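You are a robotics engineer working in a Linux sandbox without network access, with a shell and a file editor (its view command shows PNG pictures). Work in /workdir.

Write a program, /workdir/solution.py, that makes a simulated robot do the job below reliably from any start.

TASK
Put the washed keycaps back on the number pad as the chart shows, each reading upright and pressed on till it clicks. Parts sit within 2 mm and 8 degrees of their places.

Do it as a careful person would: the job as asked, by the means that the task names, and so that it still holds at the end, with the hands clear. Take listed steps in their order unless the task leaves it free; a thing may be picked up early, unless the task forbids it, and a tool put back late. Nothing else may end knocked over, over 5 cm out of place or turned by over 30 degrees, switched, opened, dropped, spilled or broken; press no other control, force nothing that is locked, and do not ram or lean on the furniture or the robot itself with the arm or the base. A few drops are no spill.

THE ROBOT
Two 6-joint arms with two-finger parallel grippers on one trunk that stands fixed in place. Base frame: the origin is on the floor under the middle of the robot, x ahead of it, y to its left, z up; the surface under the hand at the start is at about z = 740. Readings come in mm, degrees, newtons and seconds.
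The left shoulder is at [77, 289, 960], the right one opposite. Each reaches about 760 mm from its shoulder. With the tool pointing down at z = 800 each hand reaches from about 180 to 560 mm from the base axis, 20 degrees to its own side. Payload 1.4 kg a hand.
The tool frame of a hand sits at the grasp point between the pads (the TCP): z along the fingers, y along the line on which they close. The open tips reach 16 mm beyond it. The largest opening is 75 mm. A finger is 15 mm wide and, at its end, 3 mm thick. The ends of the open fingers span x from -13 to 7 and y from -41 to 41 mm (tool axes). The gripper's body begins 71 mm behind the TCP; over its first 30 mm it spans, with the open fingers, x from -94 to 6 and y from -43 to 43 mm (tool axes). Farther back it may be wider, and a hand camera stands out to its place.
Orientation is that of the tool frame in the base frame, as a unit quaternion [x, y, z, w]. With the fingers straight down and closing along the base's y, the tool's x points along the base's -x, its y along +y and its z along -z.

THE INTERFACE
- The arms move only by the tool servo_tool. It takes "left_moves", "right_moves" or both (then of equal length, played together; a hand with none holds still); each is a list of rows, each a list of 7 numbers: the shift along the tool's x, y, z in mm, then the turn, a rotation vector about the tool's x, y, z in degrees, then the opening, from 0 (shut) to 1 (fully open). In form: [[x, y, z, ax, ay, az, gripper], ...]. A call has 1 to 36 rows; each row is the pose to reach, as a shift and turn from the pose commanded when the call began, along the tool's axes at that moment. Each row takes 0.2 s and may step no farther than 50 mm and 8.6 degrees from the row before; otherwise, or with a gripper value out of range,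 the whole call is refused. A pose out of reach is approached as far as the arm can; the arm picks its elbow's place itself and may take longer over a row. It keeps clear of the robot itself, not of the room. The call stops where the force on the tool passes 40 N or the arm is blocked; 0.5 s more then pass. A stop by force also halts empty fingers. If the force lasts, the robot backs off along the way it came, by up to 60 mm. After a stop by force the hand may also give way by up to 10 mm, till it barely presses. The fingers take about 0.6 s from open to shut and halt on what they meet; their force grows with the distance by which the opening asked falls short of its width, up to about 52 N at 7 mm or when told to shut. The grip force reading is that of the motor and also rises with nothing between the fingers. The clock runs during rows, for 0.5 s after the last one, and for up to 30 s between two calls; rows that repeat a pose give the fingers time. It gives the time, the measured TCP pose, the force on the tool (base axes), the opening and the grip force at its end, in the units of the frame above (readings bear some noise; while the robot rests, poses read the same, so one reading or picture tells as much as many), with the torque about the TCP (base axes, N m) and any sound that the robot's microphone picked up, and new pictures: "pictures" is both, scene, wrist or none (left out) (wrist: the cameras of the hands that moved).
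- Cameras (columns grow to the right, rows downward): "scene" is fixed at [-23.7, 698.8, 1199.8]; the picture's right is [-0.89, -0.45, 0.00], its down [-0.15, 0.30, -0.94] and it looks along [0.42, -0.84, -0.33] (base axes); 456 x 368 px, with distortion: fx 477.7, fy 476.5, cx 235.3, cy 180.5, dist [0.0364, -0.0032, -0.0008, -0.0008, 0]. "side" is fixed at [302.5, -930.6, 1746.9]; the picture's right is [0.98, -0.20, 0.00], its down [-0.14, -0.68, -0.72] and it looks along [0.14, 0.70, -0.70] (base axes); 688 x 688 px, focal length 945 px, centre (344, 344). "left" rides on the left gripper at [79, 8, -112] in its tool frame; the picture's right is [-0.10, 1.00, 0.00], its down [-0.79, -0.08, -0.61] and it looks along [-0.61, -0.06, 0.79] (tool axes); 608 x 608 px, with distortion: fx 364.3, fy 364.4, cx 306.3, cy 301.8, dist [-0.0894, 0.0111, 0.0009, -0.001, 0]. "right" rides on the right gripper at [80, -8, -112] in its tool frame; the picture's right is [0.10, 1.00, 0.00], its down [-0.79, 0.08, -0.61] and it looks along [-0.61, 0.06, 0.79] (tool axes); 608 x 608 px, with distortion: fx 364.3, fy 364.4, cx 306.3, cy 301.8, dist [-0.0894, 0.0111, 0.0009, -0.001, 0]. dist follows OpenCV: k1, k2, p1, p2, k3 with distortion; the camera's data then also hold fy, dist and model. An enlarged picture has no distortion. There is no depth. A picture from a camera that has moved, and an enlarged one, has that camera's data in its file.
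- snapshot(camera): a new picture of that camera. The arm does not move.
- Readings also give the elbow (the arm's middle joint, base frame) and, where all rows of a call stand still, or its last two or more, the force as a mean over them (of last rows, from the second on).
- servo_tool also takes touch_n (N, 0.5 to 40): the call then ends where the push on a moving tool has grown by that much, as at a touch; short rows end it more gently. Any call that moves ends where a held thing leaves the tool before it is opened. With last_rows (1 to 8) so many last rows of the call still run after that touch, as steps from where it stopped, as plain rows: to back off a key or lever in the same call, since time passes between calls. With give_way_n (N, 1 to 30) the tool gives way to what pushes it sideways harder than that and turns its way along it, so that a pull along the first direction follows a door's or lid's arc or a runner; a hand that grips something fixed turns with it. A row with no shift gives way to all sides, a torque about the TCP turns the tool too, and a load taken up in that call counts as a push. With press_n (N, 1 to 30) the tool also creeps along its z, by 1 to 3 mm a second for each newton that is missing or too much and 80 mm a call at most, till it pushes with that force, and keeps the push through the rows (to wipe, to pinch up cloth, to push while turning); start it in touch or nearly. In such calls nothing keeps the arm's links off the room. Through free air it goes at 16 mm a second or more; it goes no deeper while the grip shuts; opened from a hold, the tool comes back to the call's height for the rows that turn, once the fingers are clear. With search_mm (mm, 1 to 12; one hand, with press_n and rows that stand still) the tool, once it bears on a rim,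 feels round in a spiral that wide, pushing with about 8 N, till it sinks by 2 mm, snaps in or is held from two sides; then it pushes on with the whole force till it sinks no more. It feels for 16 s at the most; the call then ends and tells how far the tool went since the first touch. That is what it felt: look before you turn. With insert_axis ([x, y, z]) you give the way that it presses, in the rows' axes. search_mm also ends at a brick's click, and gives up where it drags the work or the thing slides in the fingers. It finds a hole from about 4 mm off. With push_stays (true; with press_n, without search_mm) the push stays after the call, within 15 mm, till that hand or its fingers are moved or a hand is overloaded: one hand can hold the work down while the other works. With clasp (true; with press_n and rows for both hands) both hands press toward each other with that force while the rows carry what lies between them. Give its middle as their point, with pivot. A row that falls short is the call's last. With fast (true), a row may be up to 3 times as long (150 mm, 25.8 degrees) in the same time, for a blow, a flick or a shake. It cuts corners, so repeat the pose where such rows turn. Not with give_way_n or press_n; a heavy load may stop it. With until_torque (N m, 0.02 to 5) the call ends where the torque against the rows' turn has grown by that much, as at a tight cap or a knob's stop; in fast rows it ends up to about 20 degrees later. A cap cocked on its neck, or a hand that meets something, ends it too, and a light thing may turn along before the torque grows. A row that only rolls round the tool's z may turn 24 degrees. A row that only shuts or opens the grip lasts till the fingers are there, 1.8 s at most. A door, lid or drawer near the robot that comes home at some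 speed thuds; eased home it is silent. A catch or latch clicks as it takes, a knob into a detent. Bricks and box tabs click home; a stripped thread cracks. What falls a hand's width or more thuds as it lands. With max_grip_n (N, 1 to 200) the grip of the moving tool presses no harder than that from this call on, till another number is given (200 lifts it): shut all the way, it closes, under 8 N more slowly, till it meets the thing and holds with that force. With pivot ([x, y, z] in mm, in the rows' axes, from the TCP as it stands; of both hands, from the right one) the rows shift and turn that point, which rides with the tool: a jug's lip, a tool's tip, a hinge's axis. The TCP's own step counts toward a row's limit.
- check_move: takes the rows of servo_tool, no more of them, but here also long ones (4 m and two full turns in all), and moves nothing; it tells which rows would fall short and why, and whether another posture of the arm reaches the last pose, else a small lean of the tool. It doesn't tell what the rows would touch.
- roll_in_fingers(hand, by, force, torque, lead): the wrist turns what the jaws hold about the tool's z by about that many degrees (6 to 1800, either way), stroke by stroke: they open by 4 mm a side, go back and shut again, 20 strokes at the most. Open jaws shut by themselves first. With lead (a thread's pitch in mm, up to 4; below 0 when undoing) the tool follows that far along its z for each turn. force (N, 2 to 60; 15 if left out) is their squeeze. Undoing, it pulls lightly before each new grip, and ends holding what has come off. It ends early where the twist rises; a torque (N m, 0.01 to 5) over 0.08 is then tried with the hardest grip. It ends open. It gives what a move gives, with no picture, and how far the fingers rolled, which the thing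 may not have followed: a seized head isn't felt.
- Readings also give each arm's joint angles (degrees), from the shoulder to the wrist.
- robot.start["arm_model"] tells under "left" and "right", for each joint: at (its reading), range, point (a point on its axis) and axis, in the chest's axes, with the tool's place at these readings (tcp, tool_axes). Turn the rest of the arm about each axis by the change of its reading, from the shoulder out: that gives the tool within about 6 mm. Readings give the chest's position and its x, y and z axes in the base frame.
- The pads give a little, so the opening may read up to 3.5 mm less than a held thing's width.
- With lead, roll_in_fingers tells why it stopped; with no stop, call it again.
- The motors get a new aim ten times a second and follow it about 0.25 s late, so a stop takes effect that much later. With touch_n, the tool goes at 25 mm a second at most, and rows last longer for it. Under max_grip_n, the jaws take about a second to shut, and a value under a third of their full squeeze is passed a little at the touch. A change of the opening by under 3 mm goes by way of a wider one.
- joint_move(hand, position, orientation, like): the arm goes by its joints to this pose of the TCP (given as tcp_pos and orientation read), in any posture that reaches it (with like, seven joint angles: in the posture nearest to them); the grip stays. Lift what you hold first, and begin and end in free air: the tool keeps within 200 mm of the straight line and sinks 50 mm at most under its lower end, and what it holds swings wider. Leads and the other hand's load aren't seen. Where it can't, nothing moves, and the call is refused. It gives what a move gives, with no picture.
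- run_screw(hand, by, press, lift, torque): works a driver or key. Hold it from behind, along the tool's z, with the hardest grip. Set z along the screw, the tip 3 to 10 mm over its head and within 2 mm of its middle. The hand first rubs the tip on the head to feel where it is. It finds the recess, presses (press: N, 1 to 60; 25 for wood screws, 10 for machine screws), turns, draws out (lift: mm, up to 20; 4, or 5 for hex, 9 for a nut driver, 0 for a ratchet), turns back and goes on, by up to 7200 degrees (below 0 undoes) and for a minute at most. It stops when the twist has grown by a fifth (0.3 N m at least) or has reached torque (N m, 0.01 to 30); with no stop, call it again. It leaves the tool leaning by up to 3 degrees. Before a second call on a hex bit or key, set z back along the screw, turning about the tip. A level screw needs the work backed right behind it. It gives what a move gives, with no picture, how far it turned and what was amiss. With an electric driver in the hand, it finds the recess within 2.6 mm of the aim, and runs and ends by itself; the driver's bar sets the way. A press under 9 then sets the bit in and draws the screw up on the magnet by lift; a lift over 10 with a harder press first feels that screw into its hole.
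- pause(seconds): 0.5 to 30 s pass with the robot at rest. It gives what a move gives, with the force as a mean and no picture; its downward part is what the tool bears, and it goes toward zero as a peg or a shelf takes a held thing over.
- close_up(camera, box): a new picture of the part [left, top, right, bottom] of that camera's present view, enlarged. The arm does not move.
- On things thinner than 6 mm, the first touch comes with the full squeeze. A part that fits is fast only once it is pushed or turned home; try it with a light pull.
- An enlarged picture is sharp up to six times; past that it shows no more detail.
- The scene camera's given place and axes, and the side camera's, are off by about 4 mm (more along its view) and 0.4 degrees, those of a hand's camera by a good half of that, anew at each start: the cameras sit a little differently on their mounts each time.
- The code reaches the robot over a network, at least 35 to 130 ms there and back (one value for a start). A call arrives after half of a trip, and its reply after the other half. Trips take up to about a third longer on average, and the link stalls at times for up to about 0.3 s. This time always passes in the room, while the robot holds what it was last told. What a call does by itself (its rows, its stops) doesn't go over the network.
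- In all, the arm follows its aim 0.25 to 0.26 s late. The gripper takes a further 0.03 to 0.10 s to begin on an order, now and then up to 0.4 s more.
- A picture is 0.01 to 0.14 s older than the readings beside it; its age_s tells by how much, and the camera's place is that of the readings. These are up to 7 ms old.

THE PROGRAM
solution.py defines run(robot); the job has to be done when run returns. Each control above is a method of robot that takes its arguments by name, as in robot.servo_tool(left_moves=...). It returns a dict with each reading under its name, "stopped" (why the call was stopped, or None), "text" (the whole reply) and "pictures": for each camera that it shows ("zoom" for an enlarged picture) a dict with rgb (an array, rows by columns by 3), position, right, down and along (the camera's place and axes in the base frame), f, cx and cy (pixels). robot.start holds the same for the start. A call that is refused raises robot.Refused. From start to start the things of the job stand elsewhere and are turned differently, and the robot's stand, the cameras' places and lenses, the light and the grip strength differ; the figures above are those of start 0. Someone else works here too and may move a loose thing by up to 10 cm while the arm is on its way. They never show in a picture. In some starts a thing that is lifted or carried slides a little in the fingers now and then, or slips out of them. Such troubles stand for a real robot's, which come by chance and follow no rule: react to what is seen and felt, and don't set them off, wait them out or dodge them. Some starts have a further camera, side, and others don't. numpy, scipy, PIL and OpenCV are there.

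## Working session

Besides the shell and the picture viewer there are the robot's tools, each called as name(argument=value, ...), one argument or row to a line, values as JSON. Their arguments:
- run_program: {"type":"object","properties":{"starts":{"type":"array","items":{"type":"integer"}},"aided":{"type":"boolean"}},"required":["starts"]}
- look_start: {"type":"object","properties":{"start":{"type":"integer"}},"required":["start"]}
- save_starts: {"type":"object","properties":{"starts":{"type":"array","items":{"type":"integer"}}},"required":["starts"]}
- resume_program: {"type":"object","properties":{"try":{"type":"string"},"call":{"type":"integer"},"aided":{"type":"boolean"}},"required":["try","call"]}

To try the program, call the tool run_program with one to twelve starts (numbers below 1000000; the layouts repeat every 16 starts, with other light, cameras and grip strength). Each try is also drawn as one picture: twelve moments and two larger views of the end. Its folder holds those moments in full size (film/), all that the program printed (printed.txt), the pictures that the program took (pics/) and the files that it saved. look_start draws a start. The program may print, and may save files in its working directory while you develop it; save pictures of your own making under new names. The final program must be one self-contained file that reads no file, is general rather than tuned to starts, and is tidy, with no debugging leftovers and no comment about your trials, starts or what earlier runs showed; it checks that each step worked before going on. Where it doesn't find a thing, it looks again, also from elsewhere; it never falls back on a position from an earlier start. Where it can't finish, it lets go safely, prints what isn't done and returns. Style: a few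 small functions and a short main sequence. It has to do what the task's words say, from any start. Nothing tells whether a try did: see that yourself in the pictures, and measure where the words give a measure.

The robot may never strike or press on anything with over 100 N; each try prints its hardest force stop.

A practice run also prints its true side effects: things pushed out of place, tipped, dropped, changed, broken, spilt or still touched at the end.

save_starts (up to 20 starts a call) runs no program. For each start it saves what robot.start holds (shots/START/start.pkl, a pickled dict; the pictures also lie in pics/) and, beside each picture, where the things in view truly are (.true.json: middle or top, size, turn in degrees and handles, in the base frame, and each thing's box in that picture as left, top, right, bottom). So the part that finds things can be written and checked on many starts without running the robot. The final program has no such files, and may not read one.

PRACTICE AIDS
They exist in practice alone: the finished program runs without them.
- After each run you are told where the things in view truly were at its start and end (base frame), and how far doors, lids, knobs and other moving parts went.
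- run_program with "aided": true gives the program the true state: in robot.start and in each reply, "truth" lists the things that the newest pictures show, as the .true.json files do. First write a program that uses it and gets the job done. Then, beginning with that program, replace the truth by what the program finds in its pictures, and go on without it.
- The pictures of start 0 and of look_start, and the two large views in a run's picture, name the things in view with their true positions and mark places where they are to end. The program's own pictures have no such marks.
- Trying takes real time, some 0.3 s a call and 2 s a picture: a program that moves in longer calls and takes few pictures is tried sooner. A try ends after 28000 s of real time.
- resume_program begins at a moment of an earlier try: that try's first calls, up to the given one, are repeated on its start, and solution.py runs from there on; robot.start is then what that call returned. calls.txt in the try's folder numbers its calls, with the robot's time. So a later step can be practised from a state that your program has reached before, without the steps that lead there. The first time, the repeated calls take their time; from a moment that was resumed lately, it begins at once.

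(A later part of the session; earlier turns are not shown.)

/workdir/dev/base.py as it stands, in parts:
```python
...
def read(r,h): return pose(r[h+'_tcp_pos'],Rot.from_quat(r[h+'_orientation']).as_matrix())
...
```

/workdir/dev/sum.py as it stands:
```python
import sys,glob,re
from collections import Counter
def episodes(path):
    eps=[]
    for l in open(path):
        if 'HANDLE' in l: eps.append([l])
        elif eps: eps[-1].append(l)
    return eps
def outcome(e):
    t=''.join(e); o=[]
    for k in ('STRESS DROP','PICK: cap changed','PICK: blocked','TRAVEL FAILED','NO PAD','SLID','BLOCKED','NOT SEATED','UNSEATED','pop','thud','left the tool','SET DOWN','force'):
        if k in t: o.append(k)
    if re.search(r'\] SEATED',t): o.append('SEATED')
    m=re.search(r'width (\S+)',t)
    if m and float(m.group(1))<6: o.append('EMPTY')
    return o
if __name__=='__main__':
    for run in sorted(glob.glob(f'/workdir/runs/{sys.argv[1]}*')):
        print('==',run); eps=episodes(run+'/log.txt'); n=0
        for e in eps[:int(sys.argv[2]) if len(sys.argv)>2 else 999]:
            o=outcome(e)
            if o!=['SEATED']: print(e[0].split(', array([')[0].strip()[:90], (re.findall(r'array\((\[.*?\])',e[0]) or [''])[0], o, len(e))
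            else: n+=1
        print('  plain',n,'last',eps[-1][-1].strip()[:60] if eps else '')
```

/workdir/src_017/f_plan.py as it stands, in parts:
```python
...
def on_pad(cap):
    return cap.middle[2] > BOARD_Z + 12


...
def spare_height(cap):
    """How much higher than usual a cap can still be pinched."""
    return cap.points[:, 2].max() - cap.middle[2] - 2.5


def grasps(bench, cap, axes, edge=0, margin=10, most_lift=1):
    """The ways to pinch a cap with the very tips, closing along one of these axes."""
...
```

```bash
cd /workdir && python dev/sum.py 017 | grep -vE " 7[45][0-9]\.[0-9 ]*\] [0-9]+ shift .*\['SET DOWN'\] 1[0-9]$" | cut -c1-170
```

```text
== /workdir/runs/017_start37
[128/315] HANDLE 6 [ 240.71 -231.88  752.91] 1 direct ('right' [28., 10.,  0.] ['STRESS DROP'] 18
[138/341] HANDLE 6 [396.21 -11.64 782.87] 0 shift ('right' [28., 10.,  1.] ['SET DOWN'] 17
[212/541] HANDLE % [ 499.45 -227.07  752.91] 0 direct ('right' [28., 10.,  0.] ['STRESS DROP'] 16
[221/565] HANDLE None [350.    -5.66 773.62] 149 shift ('right' [28., 50., 56.] ['SET DOWN'] 17
  plain 15 last [269/694] SEATED =
== /workdir/runs/017_start64
[70/155] HANDLE - [339.44  57.9  753.47] 0 direct ('right' [28., 20.,  0.] ['SLID', 'SET DOWN'] 15
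[97/227] HANDLE 5 [ 347.94 -175.41  753.16] 0 direct ('right' [28., 15.,  0.] ['STRESS DROP'] 19
[107/251] HANDLE 5 [488.09 -12.45 777.  ] 0 shift ('right' [28., 20.,  2.] ['SET DOWN'] 13
[136/328] HANDLE + [514.75 163.3  751.47] 0 direct ('left' [28., 30.,  0.] ['SLID', 'SET DOWN'] 17
[168/413] HANDLE 2 [289.02  10.04 753.35] 0 direct ('right' [28., 15.,  0.] ['SLID', 'SET DOWN'] 17
[194/482] HANDLE 3 [346.57  75.31 752.58] 0 direct ('right' [28., 15.,  0.] ['SLID', 'SET DOWN'] 19
[231/581] HANDLE % [ 302.17 -137.22  752.9 ] 0 direct ('right' [28., 15.,  0.] ['STRESS DROP'] 15
[238/601] HANDLE % [458.28   1.25 782.8 ] 1 shift ('left' [28., 10.,  0.] ['SET DOWN'] 17
[261/659] HANDLE . [393.76   8.29 753.55] 0 direct ('right' [28., 15.,  0.] ['SLID', 'SET DOWN'] 20
  plain 15 last [290/737] SEATED =
== /workdir/runs/017_start65
[58/122] HANDLE 9 [495.41 293.92 753.65] 0 direct ('left' [28., 15.,  0.] ['SLID', 'SET DOWN'] 17
[134/320] HANDLE 6 [ 370.32 -166.68  751.43] 1 direct ('left' [28., 20.,  0.] ['STRESS DROP', 'SEATED'] 21
[202/497] HANDLE 3 [411.63 -86.15 754.08] 0 direct ('left' [28., 15.,  0.] ['STRESS DROP'] 18
[211/520] HANDLE 3 [467.92  95.82 783.33] 0 shift ('left' [28., 10.,  0.] ['SET DOWN'] 17
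[232/575] HANDLE 0 [ 525.5  -122.22  753.78] 0 shift ('right' [28., 15.,  0.] ['TRAVEL FAILED', 'left the tool', 'SET DOWN'] 18
[250/623] HANDLE % [391.63  33.64 754.15] 0 direct ('left' [28., 10.,  0.] ['SLID', 'SET DOWN'] 15
  plain 14 last [289/728] SEATED =
== /workdir/runs/017_start66
[114/269] HANDLE 6 [544.9  144.24 753.23] 0 direct ('left' [28., 10.,  0.] ['STRESS DROP'] 18
[123/291] HANDLE 6 [439.26  45.91 783.62] 0 shift ('left' [28., 10.,  0.] ['SET DOWN'] 16
[175/428] HANDLE 3 [336.8   27.24 753.9 ] 0 direct ('left' [28., 10.,  0.] ['STRESS DROP'] 14
[182/446] HANDLE 3 [402.11  37.14 777.05] 0 shift ('right' [28., 10.,  1.] ['SET DOWN'] 16
  plain 15 last [249/626] SEATED =
== /workdir/runs/017_start67
[38/69] HANDLE 7 [ 356.8  -201.52  753.06] 0 direct ('right' [28., 15.,  0.] ['PICK: cap changed'] 6
[124/289] HANDLE 6 [265.65 -33.19 752.98] 0 direct ('right' [28., 15.,  0.] ['STRESS DROP'] 18
[133/313] HANDLE 6 [430.93   6.76 772.57] 43 shift ('left' [28., 25., 51.] ['EMPTY'] 14
[141/331] HANDLE 6 [430.76   5.29 772.1 ] 43 shift ('left' [28., 15., 59.] ['EMPTY'] 12
[148/347] HANDLE 6 [430.84   4.43 772.98] 41 shift ('left' [29., 40., 38.] ['SET DOWN'] 15
[170/402] HANDLE 1 [ 285.51 -169.51  753.16] 0 shift ('right' [28., 15.,  1.] ['TRAVEL FAILED', 'left the tool', 'SET DOWN'] 16
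[188/448] HANDLE 2 [443.45  86.87 753.42] 0 direct ('left' [28., 15.,  0.] ['STRESS DROP', 'SEATED'] 23
  plain 14 last [268/662] SEATED 6
== /workdir/runs/017_start68
[103/246] HANDLE 5 [ 474.58 -277.63  753.23] 0 direct ('right' [28., 15.,  0.] ['STRESS DROP', 'SEATED'] 22
[157/390] HANDLE 2 [372.1  166.12 751.27] 1 direct ('left' [28., 20.,  0.] ['PICK: cap changed'] 6
[161/397] HANDLE 2 [300.67 222.33 751.28] 1 direct ('right' [28., 30.,  0.] ['pop', 'SEATED'] 47
[175/452] HANDLE 3 [ 430.02 -158.89  752.69] 0 direct ('right' [28., 15.,  0.] ['STRESS DROP'] 17
[184/474] HANDLE None [455.35 -70.45 772.51] 136 shift ('left' [33., 50., 28.] ['SET DOWN'] 14
[249/650] HANDLE = [368.84 166.72 751.  ] 1 direct ('right' [47., 30.,  0.] ['PICK: cap changed'] 5
  plain 13 last [264/690] SEATED =
== /workdir/runs/017_start69
[52/108] HANDLE 8 [238.08 115.65 754.08] 0 direct ('right' [28., 10.,  0.] ['PICK: cap changed'] 6
[55/116] HANDLE 8 [287.59  66.72 753.23] 1 direct ('left' [28., 10.,  0.] ['SLID', 'SET DOWN'] 17
[73/163] HANDLE 9 [509.35  25.32 753.72] 0 direct ('left' [28., 15.,  0.] ['pop', 'SEATED'] 36
[123/309] HANDLE 5 [304.68 100.73 754.02] 1 direct ('left' [28., 10.,  0.] ['STRESS DROP'] 15
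[130/329] HANDLE 5 [390.7   11.81 783.87] 0 shift ('left' [28., 20.,  0.] ['SET DOWN'] 17
[207/541] HANDLE % [ 500.96 -226.72  753.2 ] 0 direct ('right' [28., 10.,  0.] ['STRESS DROP'] 17
[217/569] HANDLE % [348.96  -3.99 776.84] 0 shift ('right' [28., 10.,  0.] ['SET DOWN'] 15
  plain 14 last [255/673] SEATED =
== /workdir/runs/017_start70
[85/197] HANDLE 5 [213.29  34.93 754.15] 0 direct ('left' [28., 30., 21.] ['PICK: blocked'] 19
[109/257] HANDLE 6 [ 380.87 -103.85  753.45] 0 direct ('left' [28., 15.,  0.] ['STRESS DROP'] 13
[115/274] HANDLE 6 [378.34 -18.69 777.  ] 0 shift ('right' [28., 10.,  0.] ['SET DOWN'] 17
[165/409] HANDLE 3 [566.37 174.6  745.22] 1 direct ('left' [28., 30.,  0.] ['STRESS DROP'] 17
[174/433] HANDLE None [360.46 -10.19 774.21] 146 shift ('left' [28., 50.,  6.] ['SET DOWN'] 16
  plain 15 last [246/623] SEATED =
== /workdir/runs/017_start71
[56/114] HANDLE None [331.63  16.98 755.08] 99 shift ('right' [ 28., -30.,   7.] ['PICK: cap changed'] 9
[69/147] HANDLE 7 [ 476.23 -170.91  753.59] 0 direct ('right' [28., 20.,  0.] ['TRAVEL FAILED', 'SLID', 'left the tool', 'SET DOWN'] 19
[130/310] HANDLE 5 [ 531.98 -244.85  753.81] 0 direct ('right' [28., 10.,  0.] ['SLID', 'SET DOWN'] 17
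[148/359] HANDLE 6 [ 522.82 -320.01  753.03] 0 direct ('right' [28., 10.,  0.] ['STRESS DROP'] 17
[157/381] HANDLE 6 [ 491.14 -100.82  780.65] 33 shift ('right' [28., 10.,  0.] ['SET DOWN'] 15
[228/571] HANDLE % [444.22 139.16 754.09] 0 direct ('left' [28., 25.,  0.] ['STRESS DROP'] 15
[235/591] HANDLE % [453.33 -80.89 783.75] 0 shift ('right' [28., 15.,  0.] ['SET DOWN'] 17
  plain 15 last [273/694] SEATED =
== /workdir/runs/017_start72
[96/227] HANDLE - [559.32  34.06 753.23] 0 shift ('left' [28., 30.,  0.] ['PICK: cap changed'] 5
[141/341] HANDLE 5 [329.82 -10.72 754.32] 0 direct ('right' [28., 25.,  0.] ['STRESS DROP'] 16
[149/361] HANDLE None [523.37 -26.9  774.36] 140 shift ('left' [28., 50.,  6.] ['PICK: cap changed'] 6
[153/371] HANDLE None [523.37 -27.13 774.13] 140 shift ('left' [28., 45., 13.] ['SET DOWN'] 18
[292/738] HANDLE % [ 496.73 -191.    753.54] 0 direct ('right' [28., 20.,  0.] ['STRESS DROP'] 15
  plain 15 last [331/843] SEATED =
== /workdir/runs/017_start74
[106/252] HANDLE 6 [490.46  76.52 753.18] 0 direct ('left' [28., 10.,  0.] ['STRESS DROP'] 17
[115/274] HANDLE 6 [373.9   29.47 772.61] 44 shift ('right' [28., 25., 61.] ['left the tool', 'EMPTY'] 15
[123/294] HANDLE 6 [373.84  29.45 772.75] 43 shift ('right' [28., 10., 59.] ['left the tool', 'EMPTY'] 15
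[131/314] HANDLE 6 [374.8   29.55 773.01] 42 shift ('right' [29., 25., 63.] ['left the tool', 'EMPTY'] 17
[140/336] HANDLE 6 [375.94  30.85 772.64] 43 shift ('right' [28., 40., 61.] ['EMPTY'] 16
[149/358] HANDLE 6 [375.1   30.9  772.86] 43 shift ('right' [28., 10., 58.] ['left the tool', 'EMPTY'] 16
[157/378] HANDLE 6 [375.11  29.37 772.58] 43 shift ('right' [28., 15., 64.] ['EMPTY'] 12
[164/396] HANDLE 6 [375.46  30.9  772.69] 43 shift ('left' [28., 10., 60.] ['SET DOWN'] 15
[229/570] HANDLE % [ 288.53 -166.43  754.14] 0 direct ('right' [28., 10.,  5.] ['STRESS DROP'] 18
[240/598] HANDLE None [336.19  39.29 776.65] 180 shift ('left' [28., 50.,  0.] ['SET DOWN'] 17
  plain 15 last [313/787] SEATED 6
== /workdir/runs/017_start77
[38/70] HANDLE 7 [621.16  80.23 753.29] 0 direct ('left' [28., 30.,  0.] ['SLID', 'SET DOWN'] 38
[103/235] HANDLE 4 [ 292.43 -170.27  751.77] 1 direct ('right' [28., 30.,  0.] ['SLID', 'SET DOWN'] 16
[123/287] HANDLE 5 [ 496.28 -214.26  751.61] 0 direct ('right' [28., 30.,  0.] ['STRESS DROP'] 17
[132/310] HANDLE None [467.88  45.82 772.25] 134 shift ('right' [28., 50., 26.] ['SET DOWN'] 16
[180/438] HANDLE + [ 335.29 -140.97  753.39] 0 direct ('right' [28., 15.,  0.] ['PICK: cap changed'] 5
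[193/471] HANDLE 1 [ 531.39 -174.21  751.33] 0 direct ('right' [28., 30.,  0.] ['TRAVEL FAILED', 'left the tool'] 16
[211/519] HANDLE 2 [528.3  235.63 753.32] 0 direct ('left' [28., 10.,  0.] ['STRESS DROP'] 19
[221/545] HANDLE 2 [449.3   52.13 773.07] 37 shift ('left' [28., 40., 39.] ['EMPTY'] 14
[229/563] HANDLE 2 [447.61  57.78 772.58] 43 shift ('left' [34., 45., 32.] ['SET DOWN'] 15
[236/581] HANDLE 2 [319.38  67.56 754.16] 1 direct ('left' [28., 10.,  0.] ['SLID', 'SET DOWN'] 17
[244/601] HANDLE 3 [614.05  16.78 752.7 ] 0 shift ('left' [28., 40.,  0.] ['PICK: blocked'] 14
[258/634] HANDLE 3 [319.41   2.18 753.28] 0 direct ('left' [28., 10.,  0.] ['TRAVEL FAILED', 'left the tool'] 17
  plain 15 last [345/863] SEATED 2
```

```bash
cd /workdir && cat build.sh && wc -l src/*.py && grep -n "for edge in (0, 5, -5)" -B25 -A25 src/f_plan.py
```

```text
#!/bin/bash
cd /workdir
if [ "$1" = final ]; then cat src/[a-g]_*.py | grep -v '^ *log(' > solution.py; else cat src/[a-g]_*.py dev/dbg.py $1 > solution.py; fi
python -c "import solution" && wc -l solution.py
   53 src/a_head.py
  151 src/b_geom.py
  295 src/c_vis.py
  134 src/d_hand.py
  206 src/e_bench.py
  100 src/f_plan.py
  224 src/g_act.py
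 1163 total
70-        merits = np.minimum(room[row, column], 55) - norm(spots[:, :2] - (x, y * hand.side), axis=1) / 5
71-        poses += [frame(spots[merits.argmax()]) @ pointing(heading, pitch)
72-                  for heading, pitch in product(range(0, 360, 15), PITCHES)]
73-    return [pose for pose in poses if bench.admits(hand, pose, outline)]
74-
75-
76-def choose_release(bench, poses, held):
77-    """The release that leaves a held cap most nearly upright and turned like the pad, and its cost."""
78-    poses = np.array(poses)
79-    ends = inv(bench.pad) @ poses @ held.pose
80-    tilts, pitches = np.degrees(np.arccos(np.clip([ends[:, 2, 2], -poses[:, 2, 2]], -1, 1)))
81-    costs = np.maximum(tilts - 10, tilts / 2) + 0.3 * pitches - 15 * ends[:, 0, 0] * (tilts < 45)
82-    return costs.min(), poses[costs.argmin()]
83-
84-
85-def plan_shifting(bench, cap):
86-    """The best grasp with which to put a cap down again in a handier place and attitude, or None."""
87-    axes = [*cap.pose[:3, :3].T, *-cap.pose[:3, :3].T] + [turn(z=z)[:3, 0] for z in range(0, 360, 15)]
88-    drops = {hand: releases(bench, hand, 35) for hand in bench.hands}
89-
90-    def cost(grasp):
91-        outcome = choose_release(bench, drops[grasp.hand], cap.moved(inv(grasp.pose)))[0]
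92-        effort = strain(grasp.hand, grasp.pose) + 0.3 * abs(grasp.pitch - BEST_PITCH)
93-        return outcome + effort + grasp.flaw + bench.whim(cap)
94-
95:    options = [grasp for edge in (0, 5, -5) for grasp in grasps(bench, cap, axes, edge, 10, spare_height(cap))]
96-    if on_pad(cap):  # as a last resort the fingertips feel their way into the gaps between caps
97-        options += grasps(bench, cap, axes, 0, 4, spare_height(cap) + 4)
98-    return min((grasp for grasp in options if drops[grasp.hand]), key=cost, default=None)
99-
100-
```

```bash
cd /workdir && python - <<'E'
p='src/f_plan.py'
s=open(p).read()
old="""    options = [grasp for edge in (0, 5, -5) for grasp in grasps(bench, cap, axes, edge, 10, spare_height(cap))]
    if on_pad(cap):  # as a last resort the fingertips feel their way into the gaps between caps
        options += grasps(bench, cap, axes, 0, 4, spare_height(cap) + 4)
"""
new="""    spare = spare_height(cap)
    options = [grasp for edge in (0, 5, -5) for grasp in grasps(bench, cap, axes, edge, 10, spare)]
    if on_pad(cap):  # as a last resort the fingertips feel their way into the gaps between caps
        options += grasps(bench, cap, axes, 0, 4, spare + 4)
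"""
assert old in s
open(p,'w').write(s.replace(old,new))
E
./build.sh final && awk 'length>110' solution.py; sed -n 1,500p solution.py
```

```text
1144 solution.py
"""Put the keycaps back on the number pad, steering by the wrist cameras.

Poses are 4x4 matrices in mm and degrees. A cap's frame lies in the middle of its underside and
the pad's amid the tops of its stems, both with x to the reader's right and z up. A hand's frame
is the tool frame moved out to the fingertips.
"""
import re
from collections import Counter, namedtuple
from functools import cache
from itertools import product

import cv2
import numpy as np
from numpy.lib.stride_tricks import sliding_window_view
from numpy.linalg import inv, norm
from scipy.optimize import least_squares
from scipy.spatial.transform import Rotation

CHART = ["789-", "456+", "123=", "0%.="]  # from the back row to the front; = is Enter
# The ink on each cap's top as a 9 x 9 thumbnail, from 0 (bare) to 9 (covered).
LEGENDS = {
    "7": "056650000 011450000 001710000 005400000 008200000 006000000 111000000 335444451 212321230",
    "8": "026620000 063370000 036630000 064460000 073370000 025520000 212100000 325300000 022100000",
    "9": "026610000 073460000 073370000 026570000 043550000 015510000 232122210 334444430 102311300",
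    "-": "000000000 000000000 166652000 144331000 000000000 000000000 242012000 243344400 233434200",
    "4": "001630000 005740000 025540000 072650000 055761000 000320000 210022100 313544200 232322200",
    "5": "046640000 053000000 067730000 021280000 053470000 025510000 224103000 346445000 233334000",
    "6": "015620000 054330000 075620000 073370000 054460000 015510000 232122200 343354400 111321100",
    "+": "002200000 004300000 278771000 015410000 004300000 000000000 040030300 163545400 323434400",
    "1": "015500000 045600000 003600000 003600000 014610000 046660000 231000300 342544400 232234300",
    "2": "026620000 053460000 000650000 006500000 056210000 056650000 231000000 315444541 231322221",
    "3": "026620000 042460000 003630000 002550000 064470000 025520000 231132210 333343330 102311110",
    "0": "016610000 054450000 072270000 072270000 054450000 015510000 211010000 344461000 232332000",
    "%": "000000000 253320000 335540000 035523000 022351000 000000000 242102000 344425000 210424000",
    ".": "000000000 000000000 001100000 019910000 018800000 000000000 232002000 314543000 232322000",
    "=": "133331000 133331000 000000000 000000000 000000000 000000000 000000000 000000000 232233320",
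}
# A cap's cross sections as (half width, corner radius, height); the Enter cap is longer.
CAP_RINGS = [(9.0, 0.45, 0.0), (7.63, 1.54, 10.58), (7.22, 1.2, 11.0), (8.6, 0.75, 4.0)]
CAP_HEIGHT = 11.0
KEY_PITCH = 19.0
BENCH_Z, BOARD_Z, STEM_Z = 740.0, 748.0, 771.0
RESTING_Z, SEATED_Z = -2.65, -3.85  # a cap on its stem, before and after the click
CARRY_Z = 800.0
BASE_X, BASE_Z = 165.0, 862.0  # the front and the top of the robot's base plate
# A finger's cross sections as (way back from the tip, least x, greatest x, thickness).
FINGER = np.array([(0, -5, 5, 3), (22, -16, 8, 7), (50, -40, 10, 18), (80, -90, 10, 30), (120, -94, 10, 30)])
FULL_OPENING = 75.0
GRIP_N, MOST_PRESS_N = 15.0, 28.0
MOST_TRIES, MOST_TRIES_IN_ALL = 16, 80
SIDES = {"left": 1, "right": -1}


# ---------------------------------------------------------------- geometry

def frame(position=(0, 0, 0), rotation=(0, 0, 0)):
    pose = np.eye(4)
    pose[:3, :3], pose[:3, 3] = cv2.Rodrigues(np.radians(rotation))[0], position
    return pose


def shift(x=0, y=0, z=0):
    return frame((x, y, z))


def turn(x=0, y=0, z=0):
    return frame(rotation=(x, y, z))


def vector(pose):
    return np.r_[pose[:3, 3], Rotation.from_matrix(pose[:3, :3]).as_rotvec(degrees=True)]


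def apply(pose, points):
    return np.asarray(points) @ pose[:3, :3].T + pose[:3, 3]


def tilt(pose):
    return np.degrees(np.arccos(np.clip(pose[2, 2], -1, 1)))


def yaw(pose):
    return np.degrees(np.arctan2(pose[1, 0], pose[0, 0]))


def angle(pose):
    return norm(vector(pose)[3:])


def between(start, goal, share):
    way = vector(inv(start) @ goal) * share
    return start @ frame(way[:3], way[3:])


def strides(start, goal, mm, degrees):
    """How many steps of this size lie between two poses."""
    return max(norm((goal - start)[:3, 3]) / mm, angle(inv(start) @ goal) / degrees)


def pointing(heading, pitch):
    """Fingers down, then pitched forward along a heading."""
    return turn(z=heading) @ turn(y=180 - pitch)


def forward(side, q):
    """The hand's pose for six joint angles."""
    return (frame((60, 300 * side, 960), (0, 0, q[0])) @ frame((20, 0, 0), (0, q[1], 0))
            @ frame((0, 0, 264), (0, q[2], 0)) @ frame((0, 0, 252.2), (0, q[3], 0))
            @ frame((0, 0, 74), (-q[4], 0, 0)) @ turn(z=q[5]) @ shift(44, 0, 182.4))


def joints(side, pose):
    """The six joint angles for a pose of the hand; beyond reach, the elbow's is 0."""
    wrist = apply(pose, (-44, 0, -182.4)) - (60, 300 * side, 960)
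    azimuth = np.arctan2(wrist[1], wrist[0])
    wrist, x, z = np.array([wrist, pose[:3, 0], pose[:3, 2]]) @ turn(z=np.degrees(azimuth))[:3, :3]
    lean = np.arctan2(z[0], -z[2])
    out, up = wrist[0] - 20 - 74 * np.sin(lean), wrist[2] + 74 * np.cos(lean)
    elbow = np.arccos(np.clip((out ** 2 + up ** 2 - 264 ** 2 - 252.2 ** 2) / (528 * 252.2), -1, 1))
    shoulder = np.arctan2(out, up) - np.arctan2(252.2 * np.sin(elbow), 264 + 252.2 * np.cos(elbow))
    roll = np.arctan2(x[1] / np.hypot(z[0], z[2]), -x[0] * np.cos(lean) - x[2] * np.sin(lean))
    return np.degrees([azimuth, shoulder, elbow, np.pi - lean - shoulder - elbow, np.arcsin(z[1]), roll])


# ---------------------------------------------------------------- shapes

def ring(half_x, half_y, radius, z):
    """Sixteen points round a rectangle with rounded corners, anticlockwise."""
    signs = np.repeat([(1, 1), (-1, 1), (-1, -1), (1, -1)], 4, axis=0)
    angles = np.radians(np.arange(4)[:, None] * 90 + [0, 30, 60, 90]).ravel()
    centres = signs * (half_x - radius, half_y - radius)
    return np.c_[centres + radius * np.c_[np.cos(angles), np.sin(angles)], np.full(16, z)]


def loop(points):
    return np.stack([points, np.roll(points, -1, axis=0)], axis=1)


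def pieces(edges, length):
    """Cut edges into short pieces and leave out the tiny ones."""
    spans = edges[:, 1] - edges[:, 0]
    counts = np.round(norm(spans, axis=1) / length).astype(int)
    edge = np.repeat(np.arange(len(edges)), counts)
    share = ((np.arange(len(edge)) - (counts.cumsum() - counts)[edge])[:, None] + [0, 1]) / counts[edge, None]
    return edges[edge, :1] + share[..., None] * spans[edge, None]


CAP_POINTS = {long: np.vstack([ring(half, half + long * KEY_PITCH / 2, radius, z)
                               for half, radius, z in CAP_RINGS]) for long in (False, True)}
MIDDLE = (0, 0, CAP_HEIGHT / 2)
STEMS = {key: np.mean([((c - 1.5) * KEY_PITCH, (1.5 - r) * KEY_PITCH, 0)
                       for r, c in product(range(4), repeat=2) if CHART[r][c] == key], axis=0)
         for key in LEGENDS}
# The tops of the board, and of the nest, the case, the switches and the stems, in the pad's frame.
BOARD = ring(420, 178, 0, -23) - (0, 21, 0)
PAD_PARTS = [ring(53, 56, 0, -18) + (0, 2, 0), ring(46, 50, 0, -10) + (0, 4, 0), ring(37, 37, 0, -4),
             *(ring(4, 4, 0, 0) + stem for stem in STEMS.values())]


class Cap(namedtuple("Cap", "pose long key")):
    """A keycap; its key is None as long as its legend hasn't been read."""

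    @property
    def middle(self):
        return apply(self.pose, MIDDLE)

    @property
    def points(self):
        return apply(self.pose, CAP_POINTS[self.long])

    def moved(self, motion):
        return self._replace(pose=motion @ self.pose)

    def scaled(self, factor):
        return self.middle + factor * (self.points - self.middle)

    def matches(self, other, mm, degrees):
        """Whether two caps lie alike; one whose legend hasn't been read may read any way round."""
        unread = None in (self.key, other.key)
        twists = [angle(inv(self.pose @ turn(z=90 * k)) @ other.pose) for k in range(4 if unread else 1)]
        close = norm(self.middle - other.middle) < mm and min(twists) < degrees
        return close and (unread or self.key == other.key)


def cap_on(pad, key, z=SEATED_Z):
    """A cap upright on its own stem, or above it."""
    return Cap(pad @ frame(STEMS[key] + (0, 0, z)), key == "=", key)


def cap_edges(view, pose, long):
    """The edges of a cap that show in a view: its outline and the creases between its faces."""
    points, eye = CAP_POINTS[long], apply(inv(pose), view.pose[:3, 3])
    base, top, waist = points[:16], points[16:32], points[48:]
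    hull = cv2.convexHull(view.project(apply(pose, points)), returnPoints=False).ravel()
    normals = np.cross(np.roll(top, -1, axis=0) - top, top - base)
    facing = (normals * (eye - base)).sum(1) > 0.12 * norm(eye) * norm(normals, axis=1)
    edges = [loop(points[hull])]
    if eye[2] - CAP_HEIGHT > 0.12 * norm(eye):
        edges.append(loop(top)[facing])
    if eye[2] < -0.12 * norm(eye):
        edges += [loop(base)[facing], loop(ring(4.2, 4.2, 0, 0))]
    return pieces(np.vstack(edges), 1.0)


# ---------------------------------------------------------------- seeing

class View:
    """An undistorted picture and the pose of the camera that took it."""

    def __init__(self, picture, pose):
        self.rgb = cv2.GaussianBlur(picture["rgb"].astype(np.float32), (0, 0), 1)
        self.f, self.centre, self.pose = picture["f"], np.array([picture["cx"], picture["cy"]]), pose

    def project(self, points):
        seen = apply(inv(self.pose), points)
        return (seen[..., :2] / np.maximum(seen[..., 2:], 1) * self.f + self.centre).astype(np.float32)

    def ray(self, pixel):
        ray = self.pose[:3, :3] @ np.r_[(pixel - self.centre) / self.f, 1]
        return ray / norm(ray)

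    def locate(self, pixel, z):
        ray = self.ray(pixel)
        return self.pose[:3, 3] + ray * (z - self.pose[2, 3]) / min(ray[2], -0.01)

    def scale(self, point):
        """Pixels per mm at a point."""
        return self.f / max(apply(inv(self.pose), point)[2], 1)

    def scales(self, z):
        """Pixels per mm on a level plane, for each pixel."""
        rows, columns = np.indices(self.rgb.shape[:2])
        rays = np.dstack([columns - self.centre[0], rows - self.centre[1], np.full(rows.shape, self.f)])
        return np.maximum(rays @ self.pose[2, :3] / (z - self.pose[2, 3]), 0.1)

    def sample(self, pixels):
        return cv2.remap(self.rgb, pixels.astype(np.float32), None, cv2.INTER_LINEAR,
                         borderMode=cv2.BORDER_REPLICATE)


def silhouette(view, solids):
    mask = np.zeros(view.rgb.shape[:2], np.uint8)
    for solid in solids:
        cv2.fillConvexPoly(mask, np.int32(cv2.convexHull(view.project(solid))), 1)
    return mask


def stem_red(view):
    red, green, blue = cv2.split(view.rgb)
    return np.uint8((red > 1.35 * green + 8) & (green - blue < 0.25 * (red - blue)))


def hidden(view, points, solids):
    """Which points fall outside the picture or within the outline of one of the solids."""
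    mask = np.pad(silhouette(view, solids)[4:-4, 4:-4], 4, constant_values=1)
    column, row = np.clip(np.int32(view.project(points)), 0, len(mask) - 1).T
    return cv2.dilate(mask, np.ones((7, 7)))[row, column] > 0


def uncovered(view, pose, edges, solids):
    return edges[~hidden(view, apply(pose, edges.mean(1)), solids)]


def project_edges(view, edges):
    """The middles of edges in the picture, and the directions across them."""
    ends = view.project(edges)
    across = (ends[:, 1] - ends[:, 0]) @ [[0, -1], [1, 0]]
    return ends.mean(1), across / (norm(across, axis=1, keepdims=True) + 1e-9)


def slide(view, pose, edges, leeway):
    """Shift a pose across the line of sight to where its edges meet the most contrast."""
    if len(edges) < 20:
        return pose
    middles, across = project_edges(view, apply(pose, edges))
    scale = view.scale(pose[:3, 3])
    slides = np.array(list(product(np.arange(-leeway, leeway, 0.3) * scale, repeat=2)))
    spots, step = slides[:, None] + middles, 0.25 * scale * across
    differences = norm(view.sample(spots + step) - view.sample(spots - step), axis=2)
    contrast = np.sqrt(np.minimum(differences, 60)).sum(1)
    ray = view.ray(view.project(pose[:3, 3]) + slides[contrast.argmax()])
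    sight = pose[:3, 3] - view.pose[:3, 3]
    return frame(ray * norm(sight) - sight) @ pose


def seek_edges(view, edges, reach):
    """Across each edge: the way to the colour step nearby, its direction, and if there is one."""
    middles, across = project_edges(view, edges)
    steps = np.arange(-reach - 2, reach + 3)
    colours = view.sample(middles[:, None] + steps[:, None] * across[:, None])
    slope = norm(colours[:, 2:] - colours[:, :-2], axis=2)
    before, at, after = slope[:, :-2], slope[:, 1:-1], slope[:, 2:]
    merit = at * (at >= before) * (at > after) * np.exp(-(steps[2:-2] / reach) ** 2)
    fine = steps[2:-2] + np.clip((after - before) / np.maximum(4 * at - 2 * before - 2 * after, 1e-3), -1, 1)
    return fine[np.arange(len(edges)), merit.argmax(1)], across, merit.max(1) > 4


def fit_edges(view, pose, model, reaches):
    """Pull a pose on to the picture. Gives the pose and the share of the edges that agree."""
    for reach in reaches:
        edges = model(pose)
        if len(edges) < 20:
            return pose, 0.0
        way, across, found = seek_edges(view, apply(pose, edges), reach)
        points, relative = edges.mean(1), inv(view.pose) @ pose
        seen = apply(relative, points)
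        pull = np.c_[across, -(across * seen[:, :2]).sum(1) / seen[:, 2]] @ relative[:3, :3]
        pull *= view.f / seen[:, 2:]
        slopes, step = np.c_[pull, np.radians(np.cross(points, pull))], np.zeros(6)
        for width in reach * np.array([1, 0.7, 0.5, 0.4, 0.3]):
            weighted = slopes.T * found / (1 + ((way - slopes @ step) / width) ** 2) ** 2
            step = np.linalg.solve(weighted @ slopes + 0.02 * np.eye(6), weighted @ way)
        pose = pose @ frame(step[:3], step[3:])
    return pose, np.mean(found * np.exp(-((way - slopes @ step) / 0.8) ** 2))


def cap_spots(view, known):
    """Where cap-sized patches lie, apart from known solids; the board and the bench both lack red."""
    red, green, blue = cv2.split(view.rgb + 4)
    redness = cv2.GaussianBlur(np.log(red / green), (0, 0), 1) - 0.06 * (blue > 1.17 * green)
    ground = redness < min(-0.17, np.percentile(redness, 5) + 0.12)
    if not ground.any():
        return []
    mask = np.uint8(redness > np.median(redness[ground]) + 0.14) & ~silhouette(view, known)
    scales = view.scales(BOARD_Z)
    depths = cv2.distanceTransform(mask, cv2.DIST_L2, 5) / scales
    large = cv2.distanceTransform(np.uint8(depths < 15), cv2.DIST_L2, 5) / scales < 18
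    cores, spots = np.uint8((depths > 3.5) & ~large), []
    for outline in cv2.findContours(cores, cv2.RETR_EXTERNAL, cv2.CHAIN_APPROX_NONE)[0]:
        spot = view.locate(outline.mean((0, 1)), BOARD_Z + 5)
        whole = 1 < outline.min() and outline.max() < len(mask) - 2
        if whole and 4 < cv2.contourArea(outline) / view.scale(spot) ** 2 < 900:
            spots.append(spot)
    return spots


@cache
def sketches(long):
    """A cap drawn from all sides: its attitude, and the direction, row and column of each edge."""
    view, drawn = View(dict(rgb=np.zeros((1, 1, 3)), f=200, cx=25.5, cy=25.5), np.eye(4)), []
    for elevation, spin in product(range(6, 180, 12), range(0, 360, 10)):
        count = int(np.ceil(7 * (1 + long) * np.sin(np.radians(elevation))))
        for azimuth in np.arange(count) * 90 * (1 + long) / count:
            attitude = turn(z=spin) @ turn(x=elevation) @ turn(z=azimuth) @ inv(frame(MIDDLE))
            pose = shift(z=200) @ attitude
            middles, across = project_edges(view, apply(pose, cap_edges(view, pose, long)[::2]))
            directions = np.round(np.arctan2(across[:, 1], across[:, 0]) * 18 / np.pi) % 18
            drawn.append((attitude, tuple(np.int32([directions, middles[:, 1], middles[:, 0]]))))
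    return drawn


def edge_maps(patch):
    """For 18 directions and each mm of a patch with 4 pixels a mm, how clear an edge lies near."""
    inkless = cv2.morphologyEx(patch, cv2.MORPH_CLOSE, np.ones((7, 7)))
    down, right = np.gradient(cv2.GaussianBlur(np.log(inkless + 40), (0, 0), 1), axis=(0, 1))
    steepness, maps = norm(np.dstack([down, right]), axis=2) + 1e-6, []
    for direction in np.radians(np.arange(0, 180, 10)):
        agreement = norm(right * np.cos(direction) + down * np.sin(direction), axis=2) / steepness
        clarity = cv2.GaussianBlur(agreement ** 16 * np.tanh(steepness / 0.04), (0, 0), 1)
        maps.append(cv2.GaussianBlur(cv2.dilate(clarity, np.ones((5, 5))), (0, 0), 1.5)[::4, ::4])
    return np.float32(maps)


def likely_caps(view, near, known):
    """The caps within 15 mm of a point whose edges would best match those in the picture."""
    ray = view.ray(view.project(near))
    azimuth, slope = np.degrees([np.arctan2(ray[1], ray[0]), np.arccos(ray[2])])
    facing = frame(near) @ turn(z=azimuth) @ turn(y=slope)
    x, y = np.meshgrid(*[np.arange(-40, 40.25, 0.25)] * 2)
    pixels = view.project(apply(facing, np.dstack([x, y, 0 * x])))
    middles, free = pixels[100:221:4, 100:221:4], np.ones((31, 31))
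    for cap in known:
        free *= norm(middles - view.project(cap.middle), axis=2) > 7 * view.scale(near)
    windows = sliding_window_view(edge_maps(view.sample(pixels)), free.shape, axis=(1, 2))
    red, green, blue = cv2.split(view.sample(middles))
    orange = (red > 2 * blue + 10) & (green - blue > 0.25 * (red - blue))
    for long in {False, bool(orange.sum() > 30) and not any(cap.long for cap in known)}:
        found = [(cv2.minMaxLoc(windows[edges].sum(0) * free / (len(edges[0]) + 10)), attitude)
                 for attitude, edges in sketches(long)]
        for (*_, (column, row)), attitude in sorted(found, key=lambda item: -item[0][1])[:80]:
            yield Cap(facing @ shift(column - 15, row - 15) @ attitude, long, None)


def ink_on(view, pose, long):
    """How much darker than its surroundings each spot of a cap's top is."""
    x, y = np.meshgrid(np.linspace(-6.43, 6.43, 90), np.linspace(1, -1, 90) * (6.43 + 9.4 * long))
    top = view.sample(view.project(apply(pose, np.dstack([x, y, np.full_like(x, CAP_HEIGHT)]))))[..., 0] + 1
    return 1 - top / cv2.morphologyEx(top, cv2.MORPH_CLOSE, np.ones((29, 29)))


def read_legend(view, pose, long):
    """Name the cap and turn its frame to read upright; the key is None if it can't be read."""
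    eye = apply(inv(pose), view.pose[:3, 3])
    ink = cv2.resize(ink_on(view, pose, long), (9, 9), interpolation=cv2.INTER_AREA)
    if eye[2] - CAP_HEIGHT < 0.2 * norm(eye) or ink.std() < 0.008:
        return Cap(pose, long, None)
    scores = sorted((np.corrcoef(np.rot90(ink, -k).ravel(), [int(c) for c in text if c != " "])[0, 1], key, k)
                    for key, text in LEGENDS.items() if long == (key == "=") for k in range(0, 4, 1 + long))
    score, key, k = scores[-1]
    if score < 0.85 or score < scores[-2][0] + 0.05:
        return Cap(pose, long, None)
    return Cap(pose @ turn(z=90 * k), long, key)


def fit_cap(view, guess, long, covers=(), slack=1.3):
    """The cap within slack mm of a guessed pose, and how well it agrees with the picture."""
    reach = int(np.clip(slack * view.scale(guess[:3, 3]), 4, 16))
    pose, score = fit_edges(view, guess, lambda p: uncovered(view, p, cap_edges(view, p, long), covers),
                            (reach, reach, reach // 2, 3, 2, 2))
    cap = read_legend(view, pose, long)
    return cap, score + 0.3 * (cap.key is not None)


def track_cap(view, cap, covers, leeway):
    """The cap when it lies within leeway mm of where it is expected, or None."""
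    edges = uncovered(view, cap.pose, cap_edges(view, cap.pose, cap.long), covers)
    guess = slide(view, cap.pose, edges, leeway)
    found, score = max((fit_cap(view, guess, cap.long, covers, slack) for slack in (0.3, 0.7, 1.3)),
                       key=lambda fit: fit[1])
    partly_behind_board = cap.points[:, 2].min() < BOARD_Z - 4 and found.matches(cap, 4, 8)
    return found._replace(key=found.key or cap.key) if score > 0.53 - 0.1 * partly_behind_board else None


def has_slid(ink, view, cap):
    """Whether a cap's legend has left the place where it showed before."""
    match = cv2.matchTemplate(np.pad(ink_on(view, cap.pose, cap.long), 12, "mean"), ink, cv2.TM_CCOEFF_NORMED)
    _, likeness, _, place = cv2.minMaxLoc(match)
    return likeness < 0.5 or norm(np.subtract(place, 12)) > 2.5


def pad_edges(view, pose, seated, covers):
    """The pad's edges that show: its rim, the crosses on bare stems and the tops of seated caps."""
    arm = np.array([(1.9, -0.55, 0), (1.9, 0.55, 0), (0.55, 0.55, 0)])
    cross = np.vstack([apply(turn(z=90 * k), arm) for k in range(4)])
    rim = pieces(np.vstack([loop(ring(39, 39, 0, -10)), loop(ring(45.6, 49.6, 5, -10.4) + (0, 4, 0))]), 2.5)
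    low = np.vstack([rim] + [loop(cross + stem) for key, stem in STEMS.items() if key not in seated])
    eye = apply(inv(pose), view.pose[:3, 3])
    tops = [top_edges(eye - STEMS[key], key == "=") + STEMS[key] + (0, 0, SEATED_Z) for key in seated]
    low = uncovered(view, pose, low, [cap_on(pose, key).points for key in seated])
    return uncovered(view, pose, np.vstack([low] + tops), covers)


def top_edges(eye, long):
    """The border of a cap's top: below the bevel, or above it where the bevel faces away."""
    below, above = loop(CAP_POINTS[long][16:32]), loop(CAP_POINTS[long][32:48])
    outward = np.cross(below[:, 1] - below[:, 0], (0, 0, 1))
    away = outward @ eye < -eye[2] * norm(outward, axis=1)
    return pieces(np.where(away[:, None, None], above, below), 2.5)


def track_pad(view, guess, seated, covers, leeway):
    """The pad's pose when it lies within leeway mm of a guess, or None."""
    for pose in (guess, guess @ turn(z=3), guess @ turn(z=-3)):
        pose = slide(view, pose, pad_edges(view, pose, seated, covers), leeway)
        edges = pad_edges(view, pose, seated, covers)
        pose, score = fit_edges(view, pose, lambda _: edges, (6, 6, 4, 3, 2, 2))
        if score > 0.5:
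            return pose
    return None


def find_pad(view):
    """The pose of the bare pad, roughly, from the pattern of its red stems, or None."""
    mask = cv2.morphologyEx(stem_red(view), cv2.MORPH_CLOSE, np.ones((3, 3)))
    _, _, stats, centres = cv2.connectedComponentsWithStats(mask)
    spots = np.array([view.locate(centre, STEM_Z - 2) for centre in centres])
    sized = [12 < area / view.scale(spot) ** 2 < 110 for area, spot in zip(stats[:, 4], spots)]
    centres, spots, stems = centres[sized], spots[sized], np.array(list(STEMS.values())) - (0, 0, 2.5)
    if len(spots) < 14:
        return None
    anchor = spots[norm(spots - np.median(spots, axis=0), axis=1).argmin()]
    tries = [norm(apply(frame(anchor, (0, 0, heading)) @ frame(-stem), stems)[:, None] - spots, axis=2)
             for heading, stem in product(range(0, 360, 4), stems)]
    gaps = min(tries, key=lambda g: np.minimum(g.min(1), 9).sum())
    matched = gaps.min(1) < 7
    if matched.sum() < 14:
        return None
    rays = (centres[gaps.argmin(1)[matched]] - view.centre) / view.f
    _, rotation, position = cv2.solvePnP(stems[matched], rays, np.eye(3), None, flags=cv2.SOLVEPNP_SQPNP)
    return view.pose @ frame(position.ravel(), np.degrees(rotation.ravel()))


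def find_tips(view, opening):
    """Where the fingertips show in a view that is given in the hand's frame."""
    tips = []
    for side in (-1, 1):
        y, z = np.meshgrid(side * opening / 2 + np.arange(-12, 12, 0.1), np.arange(22, -20, -0.1))
        colours = view.sample(view.project(np.dstack([np.full_like(y, 5), y, z])))
        greenness = np.uint8(np.clip(4 * colours[..., 1] - 3.2 * colours[..., 0], 0, 255))
        mask = cv2.threshold(greenness, 0, 1, cv2.THRESH_OTSU + cv2.THRESH_BINARY_INV)[1]
        labels = cv2.connectedComponents(cv2.morphologyEx(mask, cv2.MORPH_OPEN, np.ones((7, 7))))[1]
        finger = labels == np.bincount(labels[-1], mask[-1]).argmax()
        end = finger & (z > z[finger].max() - 1.5)
        tips.append((5, y[end].mean(), z[end].mean()))
    return np.array(tips)


# ---------------------------------------------------------------- the hands

TIPS = shift(z=16)  # the fingertips in the tool frame
```

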